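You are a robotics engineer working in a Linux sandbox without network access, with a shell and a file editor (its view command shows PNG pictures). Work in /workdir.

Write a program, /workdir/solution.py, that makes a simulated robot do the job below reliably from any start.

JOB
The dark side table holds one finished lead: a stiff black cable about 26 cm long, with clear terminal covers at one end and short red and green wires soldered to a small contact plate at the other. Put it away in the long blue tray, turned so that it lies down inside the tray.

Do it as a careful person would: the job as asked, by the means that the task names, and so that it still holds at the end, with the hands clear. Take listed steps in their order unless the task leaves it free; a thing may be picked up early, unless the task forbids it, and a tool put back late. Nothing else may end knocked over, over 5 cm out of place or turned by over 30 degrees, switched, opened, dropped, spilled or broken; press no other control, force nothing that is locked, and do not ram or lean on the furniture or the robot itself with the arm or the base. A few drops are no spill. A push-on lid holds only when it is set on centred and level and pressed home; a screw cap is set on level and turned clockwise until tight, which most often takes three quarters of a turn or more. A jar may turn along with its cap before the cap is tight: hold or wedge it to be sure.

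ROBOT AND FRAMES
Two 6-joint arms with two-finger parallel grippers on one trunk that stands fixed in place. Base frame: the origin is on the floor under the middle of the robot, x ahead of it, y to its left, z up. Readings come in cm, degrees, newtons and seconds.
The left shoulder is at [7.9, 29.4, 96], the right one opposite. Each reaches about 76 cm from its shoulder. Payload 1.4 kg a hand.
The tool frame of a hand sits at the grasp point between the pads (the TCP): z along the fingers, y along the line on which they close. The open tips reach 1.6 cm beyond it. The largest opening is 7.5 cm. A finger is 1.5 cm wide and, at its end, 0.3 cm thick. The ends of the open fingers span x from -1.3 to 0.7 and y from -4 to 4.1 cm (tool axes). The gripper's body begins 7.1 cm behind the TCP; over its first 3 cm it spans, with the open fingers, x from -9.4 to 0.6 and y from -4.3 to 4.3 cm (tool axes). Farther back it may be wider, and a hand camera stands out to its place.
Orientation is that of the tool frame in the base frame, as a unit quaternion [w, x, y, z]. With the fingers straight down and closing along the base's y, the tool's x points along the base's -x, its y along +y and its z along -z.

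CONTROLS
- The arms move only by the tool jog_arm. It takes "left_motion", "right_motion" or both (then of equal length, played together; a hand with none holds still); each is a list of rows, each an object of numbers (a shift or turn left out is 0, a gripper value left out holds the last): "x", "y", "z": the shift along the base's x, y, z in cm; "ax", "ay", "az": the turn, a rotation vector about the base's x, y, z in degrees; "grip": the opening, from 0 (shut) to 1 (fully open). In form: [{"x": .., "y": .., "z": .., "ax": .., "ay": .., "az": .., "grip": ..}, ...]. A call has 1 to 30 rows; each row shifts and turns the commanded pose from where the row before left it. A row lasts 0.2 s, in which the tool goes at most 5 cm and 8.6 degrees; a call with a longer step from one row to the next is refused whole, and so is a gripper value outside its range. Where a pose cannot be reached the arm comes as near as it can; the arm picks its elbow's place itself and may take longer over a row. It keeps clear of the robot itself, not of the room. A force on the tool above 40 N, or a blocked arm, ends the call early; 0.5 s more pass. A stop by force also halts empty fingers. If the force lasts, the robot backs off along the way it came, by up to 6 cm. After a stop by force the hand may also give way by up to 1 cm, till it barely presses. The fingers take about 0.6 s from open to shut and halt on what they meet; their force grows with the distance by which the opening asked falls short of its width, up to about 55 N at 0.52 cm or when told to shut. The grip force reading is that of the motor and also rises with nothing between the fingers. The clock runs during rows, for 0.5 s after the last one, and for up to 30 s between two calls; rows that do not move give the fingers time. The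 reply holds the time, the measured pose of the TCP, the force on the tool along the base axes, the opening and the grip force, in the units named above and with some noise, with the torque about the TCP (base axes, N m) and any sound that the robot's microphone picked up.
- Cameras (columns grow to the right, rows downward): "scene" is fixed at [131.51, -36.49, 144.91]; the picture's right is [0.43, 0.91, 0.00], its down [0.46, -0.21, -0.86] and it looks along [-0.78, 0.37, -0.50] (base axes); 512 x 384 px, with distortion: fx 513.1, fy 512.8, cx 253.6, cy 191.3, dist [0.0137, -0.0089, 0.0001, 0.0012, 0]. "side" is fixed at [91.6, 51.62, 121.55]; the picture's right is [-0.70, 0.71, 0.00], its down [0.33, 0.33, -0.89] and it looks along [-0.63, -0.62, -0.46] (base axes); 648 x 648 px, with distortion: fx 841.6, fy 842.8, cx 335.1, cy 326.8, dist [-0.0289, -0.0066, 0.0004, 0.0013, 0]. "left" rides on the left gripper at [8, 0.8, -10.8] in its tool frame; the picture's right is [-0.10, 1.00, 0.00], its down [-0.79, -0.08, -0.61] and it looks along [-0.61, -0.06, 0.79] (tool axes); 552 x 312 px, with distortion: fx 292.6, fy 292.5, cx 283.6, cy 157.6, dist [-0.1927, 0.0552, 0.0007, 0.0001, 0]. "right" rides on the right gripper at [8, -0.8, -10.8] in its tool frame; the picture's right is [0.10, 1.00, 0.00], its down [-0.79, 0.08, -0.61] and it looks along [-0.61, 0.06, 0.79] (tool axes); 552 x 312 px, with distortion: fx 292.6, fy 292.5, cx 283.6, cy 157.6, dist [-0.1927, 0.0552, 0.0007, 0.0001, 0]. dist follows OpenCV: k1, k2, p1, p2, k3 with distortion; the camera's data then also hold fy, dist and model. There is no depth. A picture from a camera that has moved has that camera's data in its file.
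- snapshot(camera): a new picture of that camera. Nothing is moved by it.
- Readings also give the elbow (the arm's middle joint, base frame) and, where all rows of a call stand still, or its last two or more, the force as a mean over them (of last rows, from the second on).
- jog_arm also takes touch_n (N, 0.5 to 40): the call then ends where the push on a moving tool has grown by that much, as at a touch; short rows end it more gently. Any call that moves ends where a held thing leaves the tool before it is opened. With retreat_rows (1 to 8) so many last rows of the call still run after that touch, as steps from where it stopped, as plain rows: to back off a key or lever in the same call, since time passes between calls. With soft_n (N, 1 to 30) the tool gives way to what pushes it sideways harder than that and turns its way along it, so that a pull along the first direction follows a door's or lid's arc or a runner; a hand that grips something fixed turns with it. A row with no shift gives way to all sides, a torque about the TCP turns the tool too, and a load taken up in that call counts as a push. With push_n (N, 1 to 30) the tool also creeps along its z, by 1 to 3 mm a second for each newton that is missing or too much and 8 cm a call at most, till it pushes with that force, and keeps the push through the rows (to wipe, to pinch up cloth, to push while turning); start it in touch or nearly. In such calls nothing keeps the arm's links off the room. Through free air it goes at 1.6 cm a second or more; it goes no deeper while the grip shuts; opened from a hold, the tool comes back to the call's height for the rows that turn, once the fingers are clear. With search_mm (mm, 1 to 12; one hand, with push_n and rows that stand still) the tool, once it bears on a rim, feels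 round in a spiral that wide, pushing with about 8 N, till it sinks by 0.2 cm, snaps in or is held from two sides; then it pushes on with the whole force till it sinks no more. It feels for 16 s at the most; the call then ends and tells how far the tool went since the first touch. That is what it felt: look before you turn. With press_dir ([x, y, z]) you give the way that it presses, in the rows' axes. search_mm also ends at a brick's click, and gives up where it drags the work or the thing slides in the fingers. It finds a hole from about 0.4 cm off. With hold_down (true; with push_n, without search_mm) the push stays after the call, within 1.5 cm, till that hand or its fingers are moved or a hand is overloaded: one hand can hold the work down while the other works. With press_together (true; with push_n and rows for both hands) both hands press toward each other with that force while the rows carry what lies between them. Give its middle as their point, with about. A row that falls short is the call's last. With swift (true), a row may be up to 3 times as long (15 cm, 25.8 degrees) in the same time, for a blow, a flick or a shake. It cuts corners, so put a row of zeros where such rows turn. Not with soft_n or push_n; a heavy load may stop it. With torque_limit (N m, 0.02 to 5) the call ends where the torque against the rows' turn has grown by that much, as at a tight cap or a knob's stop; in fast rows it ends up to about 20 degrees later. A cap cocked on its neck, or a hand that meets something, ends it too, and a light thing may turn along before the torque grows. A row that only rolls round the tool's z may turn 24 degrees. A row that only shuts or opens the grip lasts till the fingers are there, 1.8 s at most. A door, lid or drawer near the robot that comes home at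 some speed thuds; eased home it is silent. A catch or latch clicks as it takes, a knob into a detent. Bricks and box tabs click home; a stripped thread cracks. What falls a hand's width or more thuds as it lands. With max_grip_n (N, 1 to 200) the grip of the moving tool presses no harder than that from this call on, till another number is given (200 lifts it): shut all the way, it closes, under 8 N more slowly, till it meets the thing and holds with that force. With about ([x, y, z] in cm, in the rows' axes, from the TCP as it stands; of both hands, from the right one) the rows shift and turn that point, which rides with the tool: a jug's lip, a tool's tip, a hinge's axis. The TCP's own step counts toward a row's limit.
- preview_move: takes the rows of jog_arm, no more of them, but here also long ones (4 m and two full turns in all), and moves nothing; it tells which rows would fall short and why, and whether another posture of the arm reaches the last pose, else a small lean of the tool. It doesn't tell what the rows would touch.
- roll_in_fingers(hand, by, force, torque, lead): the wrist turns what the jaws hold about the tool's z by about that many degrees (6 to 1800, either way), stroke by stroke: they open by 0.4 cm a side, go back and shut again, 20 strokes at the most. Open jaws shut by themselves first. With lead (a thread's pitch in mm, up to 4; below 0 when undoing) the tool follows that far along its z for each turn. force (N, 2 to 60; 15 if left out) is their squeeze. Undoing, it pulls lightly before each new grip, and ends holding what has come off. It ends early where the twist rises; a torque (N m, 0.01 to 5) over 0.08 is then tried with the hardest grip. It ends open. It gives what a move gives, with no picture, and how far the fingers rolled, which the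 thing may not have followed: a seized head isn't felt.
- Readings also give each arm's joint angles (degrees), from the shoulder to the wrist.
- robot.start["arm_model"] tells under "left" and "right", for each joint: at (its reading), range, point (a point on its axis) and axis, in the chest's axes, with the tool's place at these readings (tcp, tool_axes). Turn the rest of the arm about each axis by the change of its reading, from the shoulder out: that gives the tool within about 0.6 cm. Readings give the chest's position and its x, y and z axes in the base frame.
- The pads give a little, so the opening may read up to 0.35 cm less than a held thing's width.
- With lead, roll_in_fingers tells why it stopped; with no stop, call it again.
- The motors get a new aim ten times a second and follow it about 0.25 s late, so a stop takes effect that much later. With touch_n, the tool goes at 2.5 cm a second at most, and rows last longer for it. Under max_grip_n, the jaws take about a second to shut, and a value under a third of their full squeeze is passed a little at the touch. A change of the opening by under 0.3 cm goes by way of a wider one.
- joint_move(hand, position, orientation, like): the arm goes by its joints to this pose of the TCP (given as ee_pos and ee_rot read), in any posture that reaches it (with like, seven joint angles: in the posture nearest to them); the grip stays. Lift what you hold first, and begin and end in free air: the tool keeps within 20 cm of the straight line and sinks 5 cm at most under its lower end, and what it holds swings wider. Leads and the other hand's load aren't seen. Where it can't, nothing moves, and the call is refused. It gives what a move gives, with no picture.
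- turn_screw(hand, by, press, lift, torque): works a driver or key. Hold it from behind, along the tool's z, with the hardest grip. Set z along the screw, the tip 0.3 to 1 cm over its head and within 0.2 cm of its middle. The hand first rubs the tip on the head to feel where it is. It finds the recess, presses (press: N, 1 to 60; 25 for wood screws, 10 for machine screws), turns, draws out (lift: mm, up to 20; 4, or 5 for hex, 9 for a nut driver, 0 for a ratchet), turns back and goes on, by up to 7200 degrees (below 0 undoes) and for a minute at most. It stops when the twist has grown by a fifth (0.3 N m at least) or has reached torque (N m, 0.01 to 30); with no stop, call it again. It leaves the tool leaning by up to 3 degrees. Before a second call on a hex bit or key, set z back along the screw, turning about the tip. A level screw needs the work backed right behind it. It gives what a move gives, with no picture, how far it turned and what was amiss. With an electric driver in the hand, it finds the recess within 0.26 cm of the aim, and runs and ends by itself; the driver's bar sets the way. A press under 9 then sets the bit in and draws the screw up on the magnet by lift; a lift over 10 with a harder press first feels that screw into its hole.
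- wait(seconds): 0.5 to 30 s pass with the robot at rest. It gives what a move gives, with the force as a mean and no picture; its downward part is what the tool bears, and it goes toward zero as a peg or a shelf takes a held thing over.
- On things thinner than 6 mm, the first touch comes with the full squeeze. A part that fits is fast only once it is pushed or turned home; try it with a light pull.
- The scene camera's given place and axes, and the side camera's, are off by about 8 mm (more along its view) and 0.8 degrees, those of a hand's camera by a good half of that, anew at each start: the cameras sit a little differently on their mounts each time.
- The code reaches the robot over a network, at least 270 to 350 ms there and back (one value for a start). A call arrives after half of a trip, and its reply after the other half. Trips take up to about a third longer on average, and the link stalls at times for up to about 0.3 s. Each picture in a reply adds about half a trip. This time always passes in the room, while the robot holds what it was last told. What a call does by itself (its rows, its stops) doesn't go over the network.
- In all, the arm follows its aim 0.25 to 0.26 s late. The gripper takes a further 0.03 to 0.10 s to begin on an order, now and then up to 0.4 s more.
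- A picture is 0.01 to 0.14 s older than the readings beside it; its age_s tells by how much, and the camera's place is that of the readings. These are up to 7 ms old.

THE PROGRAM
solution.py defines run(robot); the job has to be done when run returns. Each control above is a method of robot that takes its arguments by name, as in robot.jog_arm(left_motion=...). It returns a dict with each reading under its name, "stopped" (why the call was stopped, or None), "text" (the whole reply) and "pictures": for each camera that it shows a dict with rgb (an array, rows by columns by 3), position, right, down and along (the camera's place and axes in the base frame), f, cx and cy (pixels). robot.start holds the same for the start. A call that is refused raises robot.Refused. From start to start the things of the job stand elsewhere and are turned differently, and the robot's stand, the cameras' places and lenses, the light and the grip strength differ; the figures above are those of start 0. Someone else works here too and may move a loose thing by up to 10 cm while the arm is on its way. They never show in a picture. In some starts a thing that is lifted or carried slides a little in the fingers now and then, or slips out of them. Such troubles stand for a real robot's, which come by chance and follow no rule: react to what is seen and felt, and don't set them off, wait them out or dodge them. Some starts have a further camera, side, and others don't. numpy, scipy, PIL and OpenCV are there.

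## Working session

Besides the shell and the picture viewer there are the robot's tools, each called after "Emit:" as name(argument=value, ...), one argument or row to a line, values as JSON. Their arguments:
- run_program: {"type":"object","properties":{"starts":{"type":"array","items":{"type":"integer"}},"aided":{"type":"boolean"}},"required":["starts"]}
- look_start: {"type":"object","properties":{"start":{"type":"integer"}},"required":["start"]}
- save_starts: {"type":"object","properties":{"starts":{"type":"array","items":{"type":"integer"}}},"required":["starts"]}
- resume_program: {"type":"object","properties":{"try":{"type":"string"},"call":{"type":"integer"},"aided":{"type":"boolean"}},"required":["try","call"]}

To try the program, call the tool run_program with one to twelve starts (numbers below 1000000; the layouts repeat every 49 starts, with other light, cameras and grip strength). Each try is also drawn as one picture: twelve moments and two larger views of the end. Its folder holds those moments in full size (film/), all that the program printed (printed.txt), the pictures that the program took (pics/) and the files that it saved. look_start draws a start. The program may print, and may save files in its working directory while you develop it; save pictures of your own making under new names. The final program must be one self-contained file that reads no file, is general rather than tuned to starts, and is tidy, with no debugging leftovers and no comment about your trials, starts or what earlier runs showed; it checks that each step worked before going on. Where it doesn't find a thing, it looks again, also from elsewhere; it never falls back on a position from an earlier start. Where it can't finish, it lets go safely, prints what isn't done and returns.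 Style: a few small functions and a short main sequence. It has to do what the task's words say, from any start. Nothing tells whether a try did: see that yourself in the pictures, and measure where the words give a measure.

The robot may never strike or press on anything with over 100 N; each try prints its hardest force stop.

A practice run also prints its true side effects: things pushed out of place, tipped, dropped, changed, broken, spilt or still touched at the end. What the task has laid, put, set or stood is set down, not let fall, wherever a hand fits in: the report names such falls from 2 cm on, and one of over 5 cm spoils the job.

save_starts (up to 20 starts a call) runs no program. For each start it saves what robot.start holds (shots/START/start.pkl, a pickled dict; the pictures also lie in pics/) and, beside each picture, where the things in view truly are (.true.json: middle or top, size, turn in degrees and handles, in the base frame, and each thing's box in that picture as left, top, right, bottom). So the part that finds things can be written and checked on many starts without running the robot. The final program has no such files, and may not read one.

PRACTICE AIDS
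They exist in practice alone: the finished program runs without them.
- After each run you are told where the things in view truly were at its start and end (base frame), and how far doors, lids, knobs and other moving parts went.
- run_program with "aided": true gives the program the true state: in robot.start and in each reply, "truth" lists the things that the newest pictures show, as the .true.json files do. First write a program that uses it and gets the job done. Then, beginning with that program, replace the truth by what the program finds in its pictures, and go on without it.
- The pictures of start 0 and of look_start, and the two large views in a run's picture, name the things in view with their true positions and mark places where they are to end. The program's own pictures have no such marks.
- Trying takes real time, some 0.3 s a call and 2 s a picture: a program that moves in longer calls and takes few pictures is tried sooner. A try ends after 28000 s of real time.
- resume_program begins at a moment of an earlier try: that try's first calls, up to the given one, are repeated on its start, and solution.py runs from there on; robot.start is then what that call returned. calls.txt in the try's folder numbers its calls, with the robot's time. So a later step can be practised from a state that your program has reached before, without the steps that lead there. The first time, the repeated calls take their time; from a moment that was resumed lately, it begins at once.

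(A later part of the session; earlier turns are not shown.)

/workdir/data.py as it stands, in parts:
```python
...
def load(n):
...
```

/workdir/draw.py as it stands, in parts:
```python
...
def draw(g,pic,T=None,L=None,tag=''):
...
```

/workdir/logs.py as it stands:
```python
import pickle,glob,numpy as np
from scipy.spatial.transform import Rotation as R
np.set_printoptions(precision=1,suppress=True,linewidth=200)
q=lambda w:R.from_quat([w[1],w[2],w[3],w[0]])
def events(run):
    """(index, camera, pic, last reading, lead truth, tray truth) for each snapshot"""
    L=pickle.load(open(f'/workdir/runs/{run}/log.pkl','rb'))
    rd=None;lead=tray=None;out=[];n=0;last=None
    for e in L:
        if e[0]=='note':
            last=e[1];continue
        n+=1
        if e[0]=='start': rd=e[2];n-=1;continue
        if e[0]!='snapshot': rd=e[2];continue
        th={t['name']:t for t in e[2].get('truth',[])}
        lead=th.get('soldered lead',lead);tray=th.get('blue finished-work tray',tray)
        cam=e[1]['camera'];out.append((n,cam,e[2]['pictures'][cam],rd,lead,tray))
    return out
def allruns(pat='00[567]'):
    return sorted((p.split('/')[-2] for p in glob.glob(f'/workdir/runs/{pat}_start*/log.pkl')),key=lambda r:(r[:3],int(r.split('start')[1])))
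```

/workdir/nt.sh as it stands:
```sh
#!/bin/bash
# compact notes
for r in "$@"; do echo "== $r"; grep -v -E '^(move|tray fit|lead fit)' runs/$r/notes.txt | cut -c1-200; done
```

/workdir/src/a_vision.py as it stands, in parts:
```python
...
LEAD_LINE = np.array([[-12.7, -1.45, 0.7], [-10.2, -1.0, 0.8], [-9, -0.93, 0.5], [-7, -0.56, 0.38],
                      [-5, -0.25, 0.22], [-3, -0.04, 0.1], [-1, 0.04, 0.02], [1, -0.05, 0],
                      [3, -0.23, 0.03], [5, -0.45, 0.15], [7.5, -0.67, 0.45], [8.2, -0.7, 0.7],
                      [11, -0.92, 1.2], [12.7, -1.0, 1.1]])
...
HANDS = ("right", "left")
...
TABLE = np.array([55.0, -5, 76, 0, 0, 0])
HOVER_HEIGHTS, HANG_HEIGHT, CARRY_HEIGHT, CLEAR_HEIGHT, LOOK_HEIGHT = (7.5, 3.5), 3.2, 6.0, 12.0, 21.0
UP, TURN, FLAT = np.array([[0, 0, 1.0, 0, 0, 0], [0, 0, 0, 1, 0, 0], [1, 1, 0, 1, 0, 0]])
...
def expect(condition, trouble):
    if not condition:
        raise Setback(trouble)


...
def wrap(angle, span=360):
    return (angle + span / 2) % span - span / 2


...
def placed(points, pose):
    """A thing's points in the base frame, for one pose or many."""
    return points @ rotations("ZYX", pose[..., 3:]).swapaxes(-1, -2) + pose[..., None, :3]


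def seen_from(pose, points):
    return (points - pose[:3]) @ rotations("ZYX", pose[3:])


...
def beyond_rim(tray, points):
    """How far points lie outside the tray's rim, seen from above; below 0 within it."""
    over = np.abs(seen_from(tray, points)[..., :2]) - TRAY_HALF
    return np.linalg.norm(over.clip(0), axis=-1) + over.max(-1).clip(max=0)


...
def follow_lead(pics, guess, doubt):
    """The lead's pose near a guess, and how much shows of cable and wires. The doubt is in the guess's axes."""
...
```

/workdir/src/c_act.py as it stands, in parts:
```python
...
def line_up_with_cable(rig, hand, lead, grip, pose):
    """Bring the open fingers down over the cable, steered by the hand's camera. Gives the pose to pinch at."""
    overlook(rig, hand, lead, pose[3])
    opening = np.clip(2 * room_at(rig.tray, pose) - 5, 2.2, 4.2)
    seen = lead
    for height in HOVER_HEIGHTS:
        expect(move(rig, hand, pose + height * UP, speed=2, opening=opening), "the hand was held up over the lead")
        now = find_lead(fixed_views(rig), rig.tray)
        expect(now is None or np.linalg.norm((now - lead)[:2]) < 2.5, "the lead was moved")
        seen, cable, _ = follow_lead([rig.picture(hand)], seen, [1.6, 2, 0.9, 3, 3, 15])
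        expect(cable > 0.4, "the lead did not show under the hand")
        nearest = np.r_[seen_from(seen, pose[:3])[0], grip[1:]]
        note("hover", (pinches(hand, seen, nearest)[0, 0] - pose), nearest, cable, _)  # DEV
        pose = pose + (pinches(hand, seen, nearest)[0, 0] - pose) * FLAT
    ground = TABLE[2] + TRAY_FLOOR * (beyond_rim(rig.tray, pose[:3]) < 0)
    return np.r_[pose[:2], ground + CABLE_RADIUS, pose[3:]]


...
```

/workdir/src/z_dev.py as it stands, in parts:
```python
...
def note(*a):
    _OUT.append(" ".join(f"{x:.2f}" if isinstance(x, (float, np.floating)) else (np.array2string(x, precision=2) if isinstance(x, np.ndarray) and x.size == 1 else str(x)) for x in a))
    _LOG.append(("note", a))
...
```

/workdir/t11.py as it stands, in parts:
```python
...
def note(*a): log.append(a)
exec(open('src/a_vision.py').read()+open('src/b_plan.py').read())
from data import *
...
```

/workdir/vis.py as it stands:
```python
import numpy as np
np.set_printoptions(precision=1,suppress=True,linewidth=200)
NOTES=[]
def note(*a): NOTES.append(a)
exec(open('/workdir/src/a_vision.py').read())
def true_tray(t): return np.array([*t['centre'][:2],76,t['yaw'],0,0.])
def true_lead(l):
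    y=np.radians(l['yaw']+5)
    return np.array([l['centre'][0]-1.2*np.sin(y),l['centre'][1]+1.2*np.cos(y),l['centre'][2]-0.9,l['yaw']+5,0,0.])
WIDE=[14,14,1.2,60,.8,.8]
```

Emit:
run_program(
  starts=[26,29,30,31,33,46],
  aided=true,
)

```text
start 26: the program ran to its end; ended at 156 s after 69 calls; force stops 0; side effects: none; picture: runs/014_start26/film.png
truly, at the start (base frame, cm): soldered lead middle [45.8, 10.4, 77.2], turned -86.0 degrees; done tray top [50.9, -18.9, 76.4], turned -49.0 degrees; spare notched contact plate middle [42.0, -37.4, 85.7], turned -135.0 degrees; blue finished-work tray middle [50.9, -18.9, 78.0], turned -49.0 degrees; top left small parts cabinet drawer middle [49.6, -35.9, 87.0], slid to 0.0 (shut 0.0, open 12.5); rubber grommet middle [37.0, -42.4, 85.5], turned -135.0 degrees; top second small parts cabinet drawer middle [45.1, -40.5, 87.0], slid to 0.0 (shut 0.0, open 12.5); spare notched contact plate middle [44.8, -40.2, 85.7], turned -110.0 degrees; rubber grommet middle [39.8, -43.5, 85.5], turned -135.0 degrees; top third small parts cabinet drawer middle [40.5, -45.1, 87.0], slid to 0.0 (shut 0.0, open 12.5); second left small parts cabinet drawer middle [49.6, -35.9, 79.7], slid to 0.0 (shut 0.0, open 12.5); second second small parts cabinet drawer middle [45.1, -40.5, 79.7], slid to 0.0 (shut 0.0, open 12.5); rubber grommet middle [41.0, -46.4, 85.5], turned -135.0 degrees; second third small parts cabinet drawer middle [40.5, -45.1, 79.7], slid to 0.0 (shut 0.0, open 12.5); top right small parts cabinet drawer middle [36.0, -49.6, 87.0], slid to 0.0 (shut 0.0, open 12.5); sponge middle [28.3, -28.3, 63.6]
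truly, at the end (base frame, cm): soldered lead middle [52.8, -18.0, 77.6], turned 121.0 degrees; done tray top [50.9, -19.0, 76.4], turned -49.0 degrees; spare notched contact plate middle [42.0, -37.4, 85.7], turned -135.0 degrees; rubber grommet middle [37.0, -42.4, 85.5], turned -135.0 degrees; rubber grommet middle [39.8, -43.5, 85.5], turned -135.0 degrees; top second small parts cabinet drawer middle [45.1, -40.5, 87.0], slid to 0.0 (shut 0.0, open 12.5); top third small parts cabinet drawer middle [40.5, -45.1, 87.0], slid to 0.0 (shut 0.0, open 12.5); top left small parts cabinet drawer middle [49.6, -35.9, 87.0], slid to 0.0 (shut 0.0, open 12.5); top right small parts cabinet drawer middle [36.0, -49.6, 87.0], slid to 0.0 (shut 0.0, open 12.5); second second small parts cabinet drawer middle [45.1, -40.5, 79.7], slid to 0.0 (shut 0.0, open 12.5); second third small parts cabinet drawer middle [40.5, -45.1, 79.7], slid to 0.0 (shut 0.0, open 12.5); second left small parts cabinet drawer middle [49.6, -35.9, 79.7], slid to 0.0 (shut 0.0, open 12.5); blue finished-work tray middle [50.9, -19.0, 78.0], turned -49.0 degrees; second right small parts cabinet drawer middle [36.0, -49.6, 79.7], slid to 0.0 (shut 0.0, open 12.5); sponge middle [28.3, -28.3, 63.6]; third second small parts cabinet drawer middle [45.1, -40.5, 72.4], slid to 0.0 (shut 0.0, open 12.5)
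truly, parts that move: top left small parts cabinet drawer slides from 0 (shut) to 125 (open) mm: 0 at the start, 0 to 0 on the way, 0 at the end; top second small parts cabinet drawer slides from 0 (shut) to 125 (open) mm: 0 at the start, 0 to 0 on the way, 0 at the end; top third small parts cabinet drawer slides from 0 (shut) to 125 (open) mm: 0 at the start, 0 to 0 on the way, 0 at the end; second left small parts cabinet drawer slides from 0 (shut) to 125 (open) mm: 0 at the start, 0 to 0 on the way, 0 at the end; second second small parts cabinet drawer slides from 0 (shut) to 125 (open) mm: 0 at the start, 0 to 0 on the way, 0 at the end; second third small parts cabinet drawer slides from 0 (shut) to 125 (open) mm: 0 at the start, 0 to 0 on the way, 0 at the end; top right small parts cabinet drawer slides from 0 (shut) to 125 (open) mm: 0 at the start, 0 to 0 on the way, 0 at the end; second right small parts cabinet drawer slides from 0 (shut) to 125 (open) mm: 0 at the start, 0 to 0 on the way, 0 at the end
Setback: the lead slipped out or was held up on its way.
The lead lies in the tray.

start 29: the program ran to its end; ended at 86 s after 38 calls; force stops 0; side effects: done lead was dropped, not set down; soldered lead was let fall 6 cm into its place; picture: runs/014_start29/film.png
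truly, at the start (base frame, cm): soldered lead middle [39.0, 2.6, 77.2], turned 67.0 degrees; done tray top [49.3, -12.0, 76.4], turned -145.0 degrees; spare notched contact plate middle [38.4, -41.0, 85.7], turned -135.0 degrees; top left small parts cabinet drawer middle [46.1, -39.5, 87.0], slid to 0.0 (shut 0.0, open 12.5); blue finished-work tray middle [49.3, -12.0, 78.0], turned -145.0 degrees; rubber grommet middle [33.5, -45.9, 85.5], turned -135.0 degrees; top second small parts cabinet drawer middle [41.5, -44.0, 87.0], slid to 0.0 (shut 0.0, open 12.5); spare notched contact plate middle [41.3, -43.8, 85.7], turned -110.0 degrees; rubber grommet middle [36.3, -47.1, 85.5], turned -135.0 degrees; top third small parts cabinet drawer middle [37.0, -48.6, 87.0], slid to 0.0 (shut 0.0, open 12.5); second left small parts cabinet drawer middle [46.1, -39.5, 79.7], slid to 0.0 (shut 0.0, open 12.5); second second small parts cabinet drawer middle [41.5, -44.0, 79.7], slid to 0.0 (shut 0.0, open 12.5); top right small parts cabinet drawer middle [32.4, -53.2, 87.0], slid to 0.0 (shut 0.0, open 12.5); second third small parts cabinet drawer middle [37.0, -48.6, 79.7], slid to 0.0 (shut 0.0, open 12.5); sponge middle [24.7, -31.8, 63.6]; third left small parts cabinet drawer middle [46.1, -39.5, 72.4], slid to 0.0 (shut 0.0, open 12.5)
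truly, at the end (base frame, cm): soldered lead middle [49.2, -12.1, 77.6], turned 23.0 degrees; done tray top [49.3, -11.9, 76.4], turned -145.0 degrees; spare notched contact plate middle [38.4, -41.0, 85.7], turned -135.0 degrees; rubber grommet middle [33.5, -45.9, 85.5], turned -135.0 degrees; top left small parts cabinet drawer middle [46.1, -39.5, 87.0], slid to 0.0 (shut 0.0, open 12.5); top second small parts cabinet drawer middle [41.5, -44.0, 87.0], slid to 0.0 (shut 0.0, open 12.5); spare notched contact plate middle [41.3, -43.8, 85.7], turned -110.0 degrees; rubber grommet middle [36.3, -47.1, 85.5], turned -135.0 degrees; top third small parts cabinet drawer middle [37.0, -48.6, 87.0], slid to 0.0 (shut 0.0, open 12.5); second left small parts cabinet drawer middle [46.1, -39.5, 79.7], slid to 0.0 (shut 0.0, open 12.5); second second small parts cabinet drawer middle [41.5, -44.0, 79.7], slid to 0.0 (shut 0.0, open 12.5); top right small parts cabinet drawer middle [32.4, -53.2, 87.0], slid to 0.0 (shut 0.0, open 12.5); second third small parts cabinet drawer middle [37.0, -48.6, 79.7], slid to 0.0 (shut 0.0, open 12.5); blue finished-work tray middle [49.3, -11.9, 78.0], turned -145.0 degrees; second right small parts cabinet drawer middle [32.4, -53.2, 79.7], slid to 0.0 (shut 0.0, open 12.5); third left small parts cabinet drawer middle [46.1, -39.5, 72.4], slid to 0.0 (shut 0.0, open 12.5)
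truly, parts that move: top left small parts cabinet drawer slides from 0 (shut) to 125 (open) mm: 0 at the start, 0 to 0 on the way, 0 at the end; top second small parts cabinet drawer slides from 0 (shut) to 125 (open) mm: 0 at the start, 0 to 0 on the way, 0 at the end; top third small parts cabinet drawer slides from 0 (shut) to 125 (open) mm: 0 at the start, 0 to 0 on the way, 0 at the end; second left small parts cabinet drawer slides from 0 (shut) to 125 (open) mm: 0 at the start, 0 to 0 on the way, 0 at the end; second second small parts cabinet drawer slides from 0 (shut) to 125 (open) mm: 0 at the start, 0 to 0 on the way, 0 at the end; top right small parts cabinet drawer slides from 0 (shut) to 125 (open) mm: 0 at the start, 0 to 0 on the way, 0 at the end; second third small parts cabinet drawer slides from 0 (shut) to 125 (open) mm: 0 at the start, 0 to 0 on the way, 0 at the end; third left small parts cabinet drawer slides from 0 (shut) to 125 (open) mm: 0 at the start, 0 to 0 on the way, 0 at the end
Setback: the lead slipped out or was held up on its way.
The lead lies in the tray.

start 30: the program ran to its end; ended at 154 s after 72 calls; force stops 0; side effects: none; picture: runs/014_start30/film.png
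truly, at the start (base frame, cm): soldered lead middle [45.3, 0.7, 77.2], turned 115.0 degrees; done tray top [61.1, -15.7, 76.4], turned 51.0 degrees; spare notched contact plate middle [45.5, -41.0, 85.7], turned -135.0 degrees; rubber grommet middle [40.5, -45.9, 85.5], turned -135.0 degrees; top left small parts cabinet drawer middle [53.2, -39.5, 87.0], slid to 0.0 (shut 0.0, open 12.5); top second small parts cabinet drawer middle [48.6, -44.0, 87.0], slid to 0.0 (shut 0.0, open 12.5); spare notched contact plate middle [48.3, -43.8, 85.7], turned -110.0 degrees; rubber grommet middle [43.4, -47.1, 85.5], turned -135.0 degrees; top third small parts cabinet drawer middle [44.0, -48.6, 87.0], slid to 0.0 (shut 0.0, open 12.5); second left small parts cabinet drawer middle [53.2, -39.5, 79.7], slid to 0.0 (shut 0.0, open 12.5); second second small parts cabinet drawer middle [48.6, -44.0, 79.7], slid to 0.0 (shut 0.0, open 12.5); rubber grommet middle [44.5, -49.9, 85.5], turned -135.0 degrees; top right small parts cabinet drawer middle [39.5, -53.2, 87.0], slid to 0.0 (shut 0.0, open 12.5); blue finished-work tray middle [61.1, -15.7, 78.0], turned 51.0 degrees; second third small parts cabinet drawer middle [44.0, -48.6, 79.7], slid to 0.0 (shut 0.0, open 12.5); sponge middle [31.8, -31.8, 63.6]
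truly, at the end (base frame, cm): soldered lead middle [60.0, -15.1, 77.7], turned 59.0 degrees; done tray top [60.4, -15.2, 76.4], turned 51.0 degrees; spare notched contact plate middle [45.5, -41.0, 85.7], turned -135.0 degrees; rubber grommet middle [40.5, -45.9, 85.5], turned -135.0 degrees; rubber grommet middle [43.4, -47.1, 85.5], turned -135.0 degrees; top second small parts cabinet drawer middle [48.6, -44.0, 87.0], slid to 0.0 (shut 0.0, open 12.5); top third small parts cabinet drawer middle [44.0, -48.6, 87.0], slid to 0.0 (shut 0.0, open 12.5); spare notched contact plate middle [48.3, -43.8, 85.7], turned -110.0 degrees; top left small parts cabinet drawer middle [53.2, -39.5, 87.0], slid to 0.0 (shut 0.0, open 12.5); top right small parts cabinet drawer middle [39.5, -53.2, 87.0], slid to 0.0 (shut 0.0, open 12.5); rubber grommet middle [44.5, -49.9, 85.5], turned -135.0 degrees; second second small parts cabinet drawer middle [48.6, -44.0, 79.7], slid to 0.0 (shut 0.0, open 12.5); second third small parts cabinet drawer middle [44.0, -48.6, 79.7], slid to 0.0 (shut 0.0, open 12.5); second left small parts cabinet drawer middle [53.2, -39.5, 79.7], slid to 0.0 (shut 0.0, open 12.5); second right small parts cabinet drawer middle [39.5, -53.2, 79.7], slid to 0.0 (shut 0.0, open 12.5); sponge middle [31.8, -31.8, 63.6]
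truly, parts that move: top left small parts cabinet drawer slides from 0 (shut) to 125 (open) mm: 0 at the start, 0 to 0 on the way, 0 at the end; top second small parts cabinet drawer slides from 0 (shut) to 125 (open) mm: 0 at the start, 0 to 0 on the way, 0 at the end; top third small parts cabinet drawer slides from 0 (shut) to 125 (open) mm: 0 at the start, 0 to 0 on the way, 0 at the end; second left small parts cabinet drawer slides from 0 (shut) to 125 (open) mm: 0 at the start, 0 to 0 on the way, 0 at the end; second second small parts cabinet drawer slides from 0 (shut) to 125 (open) mm: 0 at the start, 0 to 0 on the way, 0 at the end; top right small parts cabinet drawer slides from 0 (shut) to 125 (open) mm: 0 at the start, 0 to 0 on the way, 0 at the end; second third small parts cabinet drawer slides from 0 (shut) to 125 (open) mm: 0 at the start, 0 to 0 on the way, 0 at the end; second right small parts cabinet drawer slides from 0 (shut) to 125 (open) mm: 0 at the start, 0 to 0 on the way, 0 at the end
Setback: the lead slipped out or was held up on its way.
The lead lies in the tray.

start 31: the program ran to its end; ended at 88 s after 39 calls; force stops 0; side effects: done lead was dropped, not set down; soldered lead was let fall 5 cm into its place; picture: runs/014_start31/film.png
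truly, at the start (base frame, cm): soldered lead middle [51.8, 2.9, 77.2], turned -164.0 degrees; done tray top [60.7, -10.7, 76.4], turned 41.0 degrees; spare notched contact plate middle [45.5, -41.0, 85.7], turned -135.0 degrees; top left small parts cabinet drawer middle [53.2, -39.5, 87.0], slid to 0.0 (shut 0.0, open 12.5); top second small parts cabinet drawer middle [48.6, -44.0, 87.0], slid to 0.0 (shut 0.0, open 12.5); spare notched contact plate middle [48.3, -43.8, 85.7], turned -110.0 degrees; blue finished-work tray middle [60.7, -10.7, 78.0], turned 41.0 degrees; second left small parts cabinet drawer middle [53.2, -39.5, 79.7], slid to 0.0 (shut 0.0, open 12.5); top third small parts cabinet drawer middle [44.0, -48.6, 87.0], slid to 0.0 (shut 0.0, open 12.5); second second small parts cabinet drawer middle [48.6, -44.0, 79.7], slid to 0.0 (shut 0.0, open 12.5); spare notched contact plate middle [51.2, -46.6, 85.7], turned -85.0 degrees; sponge middle [31.8, -31.8, 63.6]; second third small parts cabinet drawer middle [44.0, -48.6, 79.7], slid to 0.0 (shut 0.0, open 12.5); third left small parts cabinet drawer middle [53.2, -39.5, 72.4], slid to 0.0 (shut 0.0, open 12.5); third second small parts cabinet drawer middle [48.6, -44.0, 72.4], slid to 0.0 (shut 0.0, open 12.5); third third small parts cabinet drawer middle [44.0, -48.6, 72.4], slid to 0.0 (shut 0.0, open 12.5)
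truly, at the end (base frame, cm): soldered lead middle [62.6, -12.3, 77.1], turned -136.0 degrees; done tray top [60.7, -10.7, 76.4], turned 41.0 degrees; spare notched contact plate middle [45.5, -41.0, 85.7], turned -135.0 degrees; rubber grommet middle [40.5, -45.9, 85.5], turned -135.0 degrees; rubber grommet middle [43.4, -47.1, 85.5], turned -135.0 degrees; top second small parts cabinet drawer middle [48.6, -44.0, 87.0], slid to 0.0 (shut 0.0, open 12.5); spare notched contact plate middle [48.3, -43.8, 85.7], turned -110.0 degrees; top third small parts cabinet drawer middle [44.0, -48.6, 87.0], slid to 0.0 (shut 0.0, open 12.5); top left small parts cabinet drawer middle [53.2, -39.5, 87.0], slid to 0.0 (shut 0.0, open 12.5); top right small parts cabinet drawer middle [39.5, -53.2, 87.0], slid to 0.0 (shut 0.0, open 12.5); second second small parts cabinet drawer middle [48.6, -44.0, 79.7], slid to 0.0 (shut 0.0, open 12.5); second third small parts cabinet drawer middle [44.0, -48.6, 79.7], slid to 0.0 (shut 0.0, open 12.5); second left small parts cabinet drawer middle [53.2, -39.5, 79.7], slid to 0.0 (shut 0.0, open 12.5); second right small parts cabinet drawer middle [39.5, -53.2, 79.7], slid to 0.0 (shut 0.0, open 12.5); sponge middle [31.8, -31.8, 63.6]; third second small parts cabinet drawer middle [48.6, -44.0, 72.4], slid to 0.0 (shut 0.0, open 12.5)
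truly, parts that move: top left small parts cabinet drawer slides from 0 (shut) to 125 (open) mm: 0 at the start, 0 to 0 on the way, 0 at the end; top second small parts cabinet drawer slides from 0 (shut) to 125 (open) mm: 0 at the start, 0 to 0 on the way, 0 at the end; second left small parts cabinet drawer slides from 0 (shut) to 125 (open) mm: 0 at the start, 0 to 0 on the way, 0 at the end; top third small parts cabinet drawer slides from 0 (shut) to 125 (open) mm: 0 at the start, 0 to 0 on the way, 0 at the end; second second small parts cabinet drawer slides from 0 (shut) to 125 (open) mm: 0 at the start, 0 to 0 on the way, 0 at the end; second third small parts cabinet drawer slides from 0 (shut) to 125 (open) mm: 0 at the start, 0 to 0 on the way, 0 at the end; third left small parts cabinet drawer slides from 0 (shut) to 125 (open) mm: 0 at the start, 0 to 0 on the way, 0 at the end; third second small parts cabinet drawer slides from 0 (shut) to 125 (open) mm: 0 at the start, 0 to 0 on the way, 0 at the end
Setback: the lead slipped out or was held up on its way.
The lead lies in the tray.

start 33: the program ran to its end; ended at 210 s after 93 calls; force stops 0; side effects: none; picture: runs/014_start33/film.png
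truly, at the start (base frame, cm): soldered lead middle [41.3, 5.0, 77.2], turned -147.0 degrees; done tray top [59.0, -8.8, 76.4], turned -135.0 degrees; spare notched contact plate middle [42.0, -37.4, 85.7], turned -135.0 degrees; top left small parts cabinet drawer middle [49.6, -35.9, 87.0], slid to 0.0 (shut 0.0, open 12.5); rubber grommet middle [37.0, -42.4, 85.5], turned -135.0 degrees; top second small parts cabinet drawer middle [45.1, -40.5, 87.0], slid to 0.0 (shut 0.0, open 12.5); spare notched contact plate middle [44.8, -40.2, 85.7], turned -110.0 degrees; rubber grommet middle [39.8, -43.5, 85.5], turned -135.0 degrees; top third small parts cabinet drawer middle [40.5, -45.1, 87.0], slid to 0.0 (shut 0.0, open 12.5); second left small parts cabinet drawer middle [49.6, -35.9, 79.7], slid to 0.0 (shut 0.0, open 12.5); second second small parts cabinet drawer middle [45.1, -40.5, 79.7], slid to 0.0 (shut 0.0, open 12.5); rubber grommet middle [41.0, -46.4, 85.5], turned -135.0 degrees; blue finished-work tray middle [59.0, -8.8, 78.0], turned -135.0 degrees; top right small parts cabinet drawer middle [36.0, -49.6, 87.0], slid to 0.0 (shut 0.0, open 12.5); second third small parts cabinet drawer middle [40.5, -45.1, 79.7], slid to 0.0 (shut 0.0, open 12.5); sponge middle [28.3, -28.3, 63.6]
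truly, at the end (base frame, cm): soldered lead middle [58.0, -8.1, 77.6], turned -146.0 degrees; done tray top [58.7, -8.5, 76.4], turned -137.0 degrees; spare notched contact plate middle [42.0, -37.4, 85.7], turned -135.0 degrees; rubber grommet middle [37.0, -42.4, 85.5], turned -135.0 degrees; rubber grommet middle [39.8, -43.5, 85.5], turned -135.0 degrees; top second small parts cabinet drawer middle [45.1, -40.5, 87.0], slid to 0.0 (shut 0.0, open 12.5); top third small parts cabinet drawer middle [40.5, -45.1, 87.0], slid to 0.0 (shut 0.0, open 12.5); spare notched contact plate middle [44.8, -40.2, 85.7], turned -110.0 degrees; top left small parts cabinet drawer middle [49.6, -35.9, 87.0], slid to 0.0 (shut 0.0, open 12.5); top right small parts cabinet drawer middle [36.0, -49.6, 87.0], slid to 0.0 (shut 0.0, open 12.5); second second small parts cabinet drawer middle [45.1, -40.5, 79.7], slid to 0.0 (shut 0.0, open 12.5); second third small parts cabinet drawer middle [40.5, -45.1, 79.7], slid to 0.0 (shut 0.0, open 12.5); second left small parts cabinet drawer middle [49.6, -35.9, 79.7], slid to 0.0 (shut 0.0, open 12.5); second right small parts cabinet drawer middle [36.0, -49.6, 79.7], slid to 0.0 (shut 0.0, open 12.5); sponge middle [28.3, -28.3, 63.6]; third second small parts cabinet drawer middle [45.1, -40.5, 72.4], slid to 0.0 (shut 0.0, open 12.5)
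truly, parts that move: top left small parts cabinet drawer slides from 0 (shut) to 125 (open) mm: 0 at the start, 0 to 0 on the way, 0 at the end; top second small parts cabinet drawer slides from 0 (shut) to 125 (open) mm: 0 at the start, 0 to 0 on the way, 0 at the end; top third small parts cabinet drawer slides from 0 (shut) to 125 (open) mm: 0 at the start, 0 to 0 on the way, 0 at the end; second left small parts cabinet drawer slides from 0 (shut) to 125 (open) mm: 0 at the start, 0 to 0 on the way, 0 at the end; second second small parts cabinet drawer slides from 0 (shut) to 125 (open) mm: 0 at the start, 0 to 0 on the way, 0 at the end; top right small parts cabinet drawer slides from 0 (shut) to 125 (open) mm: 0 at the start, 0 to 0 on the way, 0 at the end; second third small parts cabinet drawer slides from 0 (shut) to 125 (open) mm: 0 at the start, 0 to 0 on the way, 0 at the end; second right small parts cabinet drawer slides from 0 (shut) to 125 (open) mm: 0 at the start, 0 to 0 on the way, 0 at the end
Setback: the lead slipped out or was held up on its way.
Setback: the fingers missed the cable.
The lead lies in the tray.

start 46: the program ran to its end; ended at 156 s after 68 calls; force stops 0; side effects: none; picture: runs/014_start46/film.png
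truly, at the start (base frame, cm): soldered lead middle [42.9, 5.3, 77.2], turned 77.0 degrees; done tray top [56.2, -5.9, 76.4], turned 44.0 degrees; spare notched contact plate middle [42.0, -37.4, 85.7], turned -135.0 degrees; top left small parts cabinet drawer middle [49.6, -35.9, 87.0], slid to 0.0 (shut 0.0, open 12.5); rubber grommet middle [37.0, -42.4, 85.5], turned -135.0 degrees; top second small parts cabinet drawer middle [45.1, -40.5, 87.0], slid to 0.0 (shut 0.0, open 12.5); spare notched contact plate middle [44.8, -40.2, 85.7], turned -110.0 degrees; rubber grommet middle [39.8, -43.5, 85.5], turned -135.0 degrees; top third small parts cabinet drawer middle [40.5, -45.1, 87.0], slid to 0.0 (shut 0.0, open 12.5); second left small parts cabinet drawer middle [49.6, -35.9, 79.7], slid to 0.0 (shut 0.0, open 12.5); second second small parts cabinet drawer middle [45.1, -40.5, 79.7], slid to 0.0 (shut 0.0, open 12.5); blue finished-work tray middle [56.2, -5.9, 78.0], turned 44.0 degrees; rubber grommet middle [41.0, -46.4, 85.5], turned -135.0 degrees; top right small parts cabinet drawer middle [36.0, -49.6, 87.0], slid to 0.0 (shut 0.0, open 12.5); second third small parts cabinet drawer middle [40.5, -45.1, 79.7], slid to 0.0 (shut 0.0, open 12.5); sponge middle [28.3, -28.3, 63.6]
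truly, at the end (base frame, cm): soldered lead middle [55.4, -5.1, 77.1], turned 40.0 degrees; done tray top [56.3, -5.9, 76.4], turned 44.0 degrees; spare notched contact plate middle [42.0, -37.4, 85.7], turned -135.0 degrees; rubber grommet middle [37.0, -42.4, 85.5], turned -135.0 degrees; rubber grommet middle [39.8, -43.5, 85.5], turned -135.0 degrees; top second small parts cabinet drawer middle [45.1, -40.5, 87.0], slid to 0.0 (shut 0.0, open 12.5); top third small parts cabinet drawer middle [40.5, -45.1, 87.0], slid to 0.0 (shut 0.0, open 12.5); spare notched contact plate middle [44.8, -40.2, 85.7], turned -110.0 degrees; top left small parts cabinet drawer middle [49.6, -35.9, 87.0], slid to 0.0 (shut 0.0, open 12.5); top right small parts cabinet drawer middle [36.0, -49.6, 87.0], slid to 0.0 (shut 0.0, open 12.5); second second small parts cabinet drawer middle [45.1, -40.5, 79.7], slid to 0.0 (shut 0.0, open 12.5); second third small parts cabinet drawer middle [40.5, -45.1, 79.7], slid to 0.0 (shut 0.0, open 12.5); second left small parts cabinet drawer middle [49.6, -35.9, 79.7], slid to 0.0 (shut 0.0, open 12.5); second right small parts cabinet drawer middle [36.0, -49.6, 79.7], slid to 0.0 (shut 0.0, open 12.5); sponge middle [28.3, -28.3, 63.6]; third second small parts cabinet drawer middle [45.1, -40.5, 72.4], slid to 0.0 (shut 0.0, open 12.5)
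truly, parts that move: top left small parts cabinet drawer slides from 0 (shut) to 125 (open) mm: 0 at the start, 0 to 0 on the way, 0 at the end; top second small parts cabinet drawer slides from 0 (shut) to 125 (open) mm: 0 at the start, 0 to 0 on the way, 0 at the end; top third small parts cabinet drawer slides from 0 (shut) to 125 (open) mm: 0 at the start, 0 to 0 on the way, 0 at the end; second left small parts cabinet drawer slides from 0 (shut) to 125 (open) mm: 0 at the start, 0 to 0 on the way, 0 at the end; second second small parts cabinet drawer slides from 0 (shut) to 125 (open) mm: 0 at the start, 0 to 0 on the way, 0 at the end; top right small parts cabinet drawer slides from 0 (shut) to 125 (open) mm: 0 at the start, 0 to 0 on the way, 0 at the end; second third small parts cabinet drawer slides from 0 (shut) to 125 (open) mm: 0 at the start, 0 to 0 on the way, 0 at the end; second right small parts cabinet drawer slides from 0 (shut) to 125 (open) mm: 0 at the start, 0 to 0 on the way, 0 at the end
Setback: the lead slipped out or was held up on its way.
The lead lies in the tray.
```

```bash
cd /workdir && ./nt.sh 014_start33 014_start30 | cut -c1-180; ./nt.sh 014_start26 | grep -E 'bow|SOUND'
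```

```text
== 014_start33
   TRUTH 3 ([41.3, 5.0, 77.2], -147.0, 55) None
   TRUTH 6 ([41.3, 5.0, 77.2], -147.0, 55) ([59.0, -8.8, 78.0], -135.0, 0)
match [ 1.2 -0.3  0. ] [-3.2  0.1  1. ]
survey [ 42.5   3.6  76.3 217.8   0.   -8.5] [59.9 -9.  76.  45.1  0.   0. ]
plan direct 2.98 right [ 1. -1. 24.] [41.7  3.1 76.3 34.  24.   0. ] [ 59.5 -10.   76.7  41.3  24.   -5. ]
hover [-0.3  0.4  0.2 -3.3  0.   0. ] [ 2.4 -1.  24. ] 0.81 0.27
hover [-0.1  0.1  0.5  0.9  0.   0. ] [ 2.5 -1.  24. ] 0.92 0.26
touch [ 0.3  0.2  0.4 -0.4  0.6  0.3] 4.18
shut 0.48 [41.6  4.2 76.6 31.7 25.2  1. ]
put [ 59.5 -10.1  76.7  41.3  24.   -5. ] 0.30 [ 17.9 -14.2   0.1   9.5  -1.2  -6. ] False
INJECT drop 0.67
   TRUTH 26 ([51.5, -3.1, 77.2], -141.0, 55) ([59.0, -8.8, 78.0], -135.0, 0)
SETBACK the lead slipped out or was held up on its way
match [0.9 0.2 0. ] [-3.2  0.5 -0.5]
survey [ 52.9  -4.1  76.3 223.9   0.    1.7] [59.6 -8.6 76.  45.1  0.   0. ]
plan direct 9.39 right [ 3. -1. 20.] [ 50.6  -6.   76.3  38.1  20.  -10. ] [ 57.7 -11.   76.7  39.3  20.   -5. ]
hover [-0.2  0.2  0.2 -2.   0.  10. ] [ 4.4 -1.  20. ] 0.91 0.00
hover [ 1.6 -1.8  1.5  4.5  0.  10. ] [ 7. -1. 20.] 0.90 0.06
touch [ 0.3  0.1  0.4 -0.4  0.8 -0.4] 2.17
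shut 0.24 [ 52.7  -7.3  76.9  39.9  21.7 -10.8]
   TRUTH 53 ([51.5, -3.1, 77.2], -141.0, 55) ([58.4, -8.3, 79.1], -137.0, 12)
SETBACK the fingers missed the cable
   TRUTH 57 ([51.5, -3.1, 77.2], -141.0, 55) ([58.6, -8.5, 78.0], -137.0, 0)
match [ 1. -0.  0.] [-3.3  0.1  0.4]
survey [ 53.2  -4.3  76.3 224.2   0.    3.7] [59.3 -8.6 76.  43.2  0.   0. ]
plan direct 15.84 right [ 3. -1. 20.] [ 50.8  -6.2  76.3  38.4  20.  -15. ] [ 57.3 -10.9  76.7  37.4  20.   -5. ]
hover [-0.3  0.3  0.  -0.7  0.  15. ] [ 4.6 -1.  20. ] 0.92 0.03
hover [-0.  -0.  -0.9 -2.9  0.  15. ] [ 3.9 -1.  20. ] 0.90 0.16
touch [ 0.4  0.1  0.5 -0.1  0.7  0.4] 2.13
shut 0.49 [ 51.   -5.7  76.6  34.7  21.1 -14.6]
put [ 57.3 -10.9  76.7  37.7  20.   -5. ] 0.17 [ 6.4 -5.2  0.1  3.1 -1.1  9.6] False
   TRUTH 78 ([58.3, -8.4, 81.8], -137.0, 43) ([58.6, -8.5, 78.0], -137.0, 0)
held [ 3.   2.3 -0.1  3.3  0.7  8. ] [ 6.7 -0.9  0.4] [ 3. -1. 20.] 0.76 0.01
put [ 57.3 -10.9  76.7  34.5  20.    0. ] 0.16 [-0.1 -0.1 -4.4 -2.8 -0.4  5.6] True
touch [ 0.3  0.1 -0.1  0.1  0.6 -0.5] 0.44
   TRUTH 87 ([58.5, -8.7, 78.7], -140.0, 38) ([58.7, -8.5, 78.0], -137.0, 0)
   TRUTH 91 ([58.0, -8.1, 77.6], -146.0, 55) ([58.7, -8.5, 78.0], -137.0, 0)
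match [ 0.  -0.1 -0. ] [-3.3 -0.3  0.2]
survey [ 59.3  -9.2  76.3 217.2   0.  -18.2] [59.4 -8.6 76.  43.3  0.   0. ]
== 014_start30
   TRUTH 3 ([45.3, 0.7, 77.2], 115.0, 55) None
   TRUTH 6 ([45.3, 0.7, 77.2], 115.0, 55) ([61.1, -15.7, 78.0], 51.0, 0)
match [0.8 0.1 0. ] [-1.2  1.6  1.4]
survey [ 44.1   1.   76.3 119.7   0.   -4.3] [ 61.3 -15.3  76.   50.8   0.    0. ]
plan direct 3.15 right [-2.  1. 20.] [ 45.   -0.7  76.4 121.8  20.    0. ] [ 59.7 -16.5  76.8  52.9  20.   -5. ]
hover [-0.9 -0.5 -0.2  1.7  0.   0. ] [-3.1  1.  20. ] 0.75 0.70
hover [ 0.1  0.  -0.1  0.5  0.   0. ] [-3.9  1.  20. ] 0.92 0.68
touch [ 0.5  0.2  0.2 -0.7  0.  -0.7] 4.18
shut 0.48 [ 43.8  -1.6  76.4 123.   20.    1.6]
put [ 59.7 -16.5  76.8  53.3  20.   -5. ] 0.38 [ 15.9 -14.9   0.4 -69.7  -0.   -6.6] False
INJECT drop 0.64
   TRUTH 27 ([52.8, -9.6, 79.2], 92.0, 6) ([61.1, -15.7, 78.0], 51.0, 0)
SETBACK the lead slipped out or was held up on its way
match [ 0.5 -0.5  0. ] [-1.2  1.   1.4]
survey [  52.7   -9.6   78.6   84.9    9.2 -130.2] [ 61.1 -15.6  76.   50.8   0.    0. ]
plan direct 6.50 right [ 0.  1. 20.] [52.7 -9.6 78.6 86.2 20.   0. ] [ 61.3 -16.5  76.7  52.   20.  -10. ]
hover [-0.3 -0.  -0.3 -0.7  0.   0. ] [ 0.6  1.  20. ] 0.55 0.70
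hover [ 0.4 -0.1 -0.5  1.   0.   0. ] [ 0.3  1.  20. ] 0.65 0.69
touch [ 0.4  0.2  0.  -0.1  0.1 -0.7] 3.29
shut 0.50 [52.1 -9.6 76.3 86.2 19.9  1.7]
put [ 61.3 -16.5  76.7  52.3  20.  -10. ] 1.40 [  9.2  -6.9   0.4 -33.9   0.1 -11.7] False
   TRUTH 56 ([61.1, -16.2, 84.0], 54.0, 13) ([61.0, -15.7, 78.0], 51.0, 0)
   TRUTH 57 ([61.1, -16.2, 84.0], 53.0, 13) ([61.0, -15.7, 78.0], 51.0, 0)
held [-0.2  0.   0.2 -2.2  1.6 23.5] [0.6 2.4 0.6] [ 0.  1. 20.] 0.49 0.41
put [ 62.1 -15.8  76.7  51.7  20.  -15. ] 1.59 [ 0.6  0.3 -4.1 -1.1 -0.8 -4.6] True
touch [ 0.4  0.1 -0.1 -0.2  1.  -0.4] 0.50
   TRUTH 66 ([61.6, -15.9, 79.9], 51.0, 9) ([61.0, -15.7, 78.0], 51.0, 0)
   TRUTH 70 ([60.0, -15.1, 77.7], 59.0, 57) ([60.4, -15.2, 78.0], 51.0, 0)
match [0.2 0.3 0. ] [-1.5  1.1  1.6]
survey [  61.5  -15.1   76.3   52.9    0.  -120.1] [ 60.6 -14.9  76.   50.9   0.    0. ]
bow [-2.6 -1.5  0.   0.   0.   0. ] 1.21 0.00
```

```bash
cd /workdir && cat > t12.py <<'EOF'
from vis import *
import pickle,glob
H=[[],[]]
for f in sorted(glob.glob('runs/0[01][2356789]_start*/log.pkl')+glob.glob('runs/01[04]_start*/log.pkl')):
    try: L=pickle.load(open(f,'rb'))
    except Exception: continue
    if not all(isinstance(e,tuple) for e in L): continue
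    k=0;first=True
    for e in L:
        if e[0]!='note': continue
        n=e[1]
        if n[0]=='survey': k=0;prev=n[1]
        if n[0]=='lead fit': fit=n[1]
        if n[0]=='hover' and k<2 and len(fit)==6 and prev is not None:
            d=np.r_[seen_from(prev*FLAT,fit[:3]*[1,1,0])[:2],(fit-prev)[2:]];d[3]=wrap(d[3])
            H[k].append(d)
            if abs(d[1])>(1.6,0.7)[k]: print(f,k,d)
            k+=1;prev=fit
for h in H:
    h=np.array(h);print(len(h),'mean',h.mean(0),'rms',np.sqrt((h**2).mean(0)).round(2).tolist(),'p90',np.percentile(abs(h),90,0))
EOF
python3 t12.py
cat draw.py | head -30
```

```text
runs/014_start33/log.pkl 1 [ -2.6   2.5   0.9   0.1   0.5 -11.9]
49 mean [-0.1  0.1 -0.4 -0.2  0.5  0.3] rms [1.04, 0.65, 0.56, 1.42, 2.5, 7.35] p90 [ 1.4  1.1  1.   2.1  3.6 11.9]
48 mean [ 0.4  0.  -0.1  0.1  0.7 -2.9] rms [0.97, 0.4, 0.36, 1.08, 1.95, 6.34] p90 [1.5 0.4 0.5 1.9 2.9 9.9]
import cv2,numpy as np
from mont import *
def draw(g,pic,T=None,L=None,tag=''):
    im=np.ascontiguousarray(pic['rgb'][...,::-1]).copy()
    def dots(P,col):
        u,v,_=g['project'](pic,P)
        for a,b in zip(u,v):
            if abs(a)<5000 and abs(b)<5000: cv2.circle(im,(int(round(a)),int(round(b))),1,col,-1)
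    if T is not None: dots(g['placed'](g['rim_points']()[0] if 'rim_points' in g else g['RIM'],T),(0,255,255))
    if L is not None:
        dots(g['placed'](g['lead_points'](g['CABLE_X'][::2]),L),(0,255,0));dots(g['placed'](g['lead_points'](g['WIRE_X'][[0,2,6]]),L),(255,0,255))
    return lab(im,tag)
```

```bash
cd /workdir && cat mont.py | head -20; cat > t13.py <<'EOF'
from vis import *
from logs import *
from draw import *
L=pickle.load(open('runs/014_start33/log.pkl','rb'))
ims=[];pic=None
for e in L:
    if e[0]=='snapshot' and e[1]['camera']=='right': pic=e[2]['pictures']['right']
    if e[0]=='note':
        if e[1][0]=='lead fit': fit=e[1][1]
        if e[1][0]=='hover': ims.append(draw(globals(),pic,None,fit))
cv2.imwrite('m.png',np.vstack([np.hstack(ims[2:4]),np.hstack(ims[4:6])]))
EOF
python3 t13.py
```

```text
import sys,cv2,numpy as np
def mont(ims,cols,out,w=None):
    h=max(i.shape[0] for i in ims);W=max(i.shape[1] for i in ims)
    rows=(len(ims)+cols-1)//cols
    M=np.zeros((rows*h,cols*W,3),np.uint8)
    for k,i in enumerate(ims):
        M[k//cols*h:k//cols*h+i.shape[0],k%cols*W:k%cols*W+i.shape[1]]=i
    if w: M=cv2.resize(M,(w,int(M.shape[0]*w/M.shape[1])),interpolation=cv2.INTER_AREA)
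    cv2.imwrite(out,M)
def lab(i,t):
    i=i.copy();cv2.putText(i,str(t),(4,18),0,0.6,(0,255,255),2);return i
if __name__=='__main__':
    cam=sys.argv[1];a,b=int(sys.argv[2]),int(sys.argv[3])
    mont([lab(cv2.imread(f'shots/{n}/pics/000_{cam}.png'),n) for n in range(a,b)],4,'m.png',2048)
```

View /workdir/m.png

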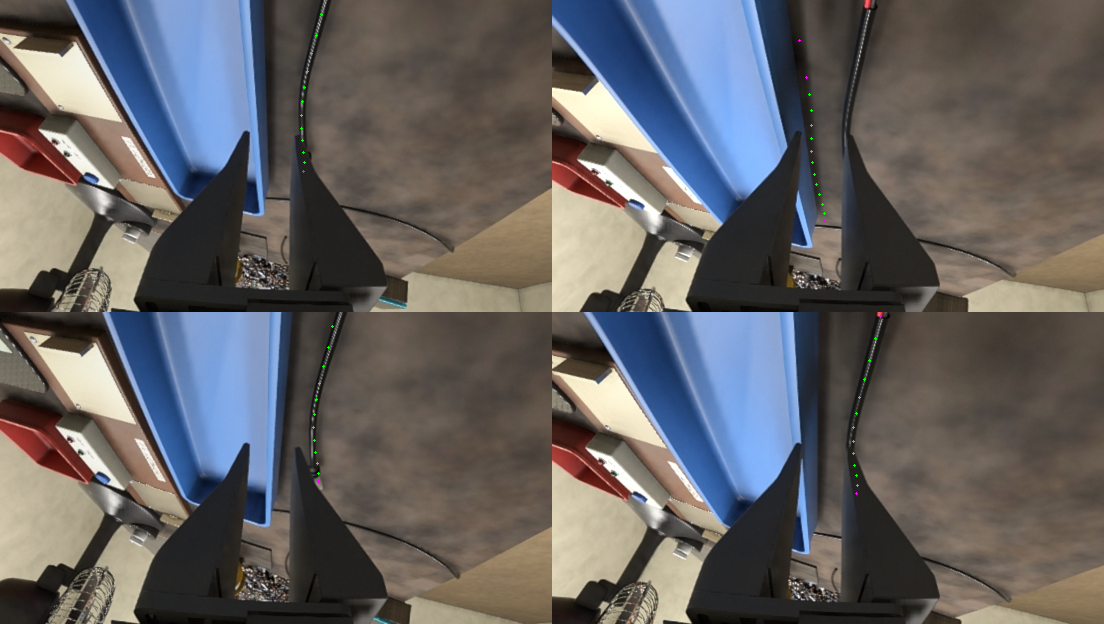

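```bash
cd /workdir && cat > t14.py <<'EOF'
from vis import *
import pickle,glob,sys
D=([1.6,1.1,0.8,2.5,3,15],[1.2,0.4,0.6,2,2.5,12])
fs=sorted(glob.glob('runs/009_start*/log.pkl')+glob.glob('runs/01[234]_start*/log.pkl'))
for f in fs[int(sys.argv[1])::2]:
    L=pickle.load(open(f,'rb'));k=2
    for e in L:
        if e[0]=='snapshot' and e[1]['camera'] in HANDS: pic=e[2]['pictures'][e[1]['camera']]
        if e[0]!='note': continue
        n=e[1]
        if n[0]=='survey': k=0;prev=n[1]
        if n[0]=='lead fit': fit=n[1]
        if n[0]=='hover' and k<2:
            s,c,w=follow_lead([pic],prev,D[k])
            d=seen_from(fit,s[:3]);
            if abs(d[1])>0.3 or c<0.6: print(f.split('/')[1],k,d,'cable %.2f was %.2f'%(c,n[3]))
            k+=1;prev=s
EOF
export OMP_NUM_THREADS=1; (python3 t14.py 0 > o1.txt & python3 t14.py 1 > o2.txt; wait); cat o1.txt o2.txt
```

```text
012_start34 0 [-0.1 -0.1  0.2] cable 0.50 was 0.50
014_start26 0 [ 0.1 -0.1  0. ] cable 0.53 was 0.53
014_start30 0 [-0.1 -0.  -0.1] cable 0.55 was 0.55
014_start33 1 [ 3.8 -2.  -2.1] cable 0.71 was 0.90
012_start39 1 [-1.8  0.4  0.1] cable 1.00 was 0.95
012_start41 0 [ 0.2 -0.5  0. ] cable 0.77 was 0.80
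012_start41 1 [ 0.6 -0.7  0.2] cable 0.79 was 0.80
012_start41 0 [-1.8 -0.5  2. ] cable 0.85 was 0.62
012_start41 1 [-0.7 -0.7  2.1] cable 0.71 was 0.76
012_start44 0 [-0.9 -0.2  0.2] cable 0.56 was 0.61
012_start44 0 [-0.2  0.3  0.1] cable 0.77 was 0.76
014_start46 0 [-0.  0.  0.] cable 0.46 was 0.46
```

```bash
cd /workdir && python3 - <<'EOF'
a=open('src/a_vision.py').read()
a=a.replace('''HOVER_HEIGHTS, HANG_HEIGHT, CARRY_HEIGHT, CLEAR_HEIGHT, LOOK_HEIGHT = (7.5, 3.5), 3.2, 6.0, 12.0, 21.0''','''HANG_HEIGHT, CARRY_HEIGHT, CLEAR_HEIGHT, LOOK_HEIGHT = 3.2, 6.0, 12.0, 21.0''')
open('src/a_vision.py','w').write(a)
c=open('src/c_act.py').read()
c=c.replace('''    for height in HOVER_HEIGHTS:''','''    for height, doubt in (7.5, [1.6, 1.1, 0.8, 2.5, 3, 15]), (3.5, [1.2, 0.4, 0.6, 2, 2.5, 12]):''')
c=c.replace('''seen, [1.6, 2, 0.9, 3, 3, 15])''','''seen, doubt)''')
c=c.replace('''expect(cable > 0.4, "the lead did not show''','''expect(cable > 0.3, "the lead did not show''')
open('src/c_act.py','w').write(c)
EOF
cat > inj_move.py <<'EOF'
_survey = survey; _luc = line_up_with_cable; _st = []
def _rng(rig): return np.random.default_rng(int(abs(rig.robot.start["pictures"]["scene"]["position"]).sum() * 1000) + len(_st))
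def survey(rig):
    lead = _survey(rig)
    if not _st:
        g = _rng(rig); _st.append(1)
        for _ in range(100):
            a = g.uniform(0, 6.3); d = np.r_[g.uniform(1.5, 8) * np.array([np.cos(a), np.sin(a)]), 0, g.uniform(-10, 10), 0, 0]
            if beyond_rim(rig.tray, placed(LEAD_LINE, lead + d)).min() > 1: break
        note("INJECT stale lead", d); return lead + d
    return lead
def line_up_with_cable(rig, hand, lead, grip, pose):
    r = _luc(rig, hand, lead, grip, pose)
    if len(_st) == 1:
        g = _rng(rig); _st.append(2)
        w = (lead - rig.tray)[:2]; a = np.arctan2(w[1], w[0]) + g.uniform(-1, 1)
        d = np.r_[g.uniform(3, 9) * np.array([np.cos(a), np.sin(a)]), 0, g.uniform(-12, 12), 0, 0]
        rig.tray = rig.tray + d; note("INJECT stale tray", d)
    return r
EOF
python3 build.py dev inj_move.py "_NOSIDE=True"
```

```text
771 lines
```

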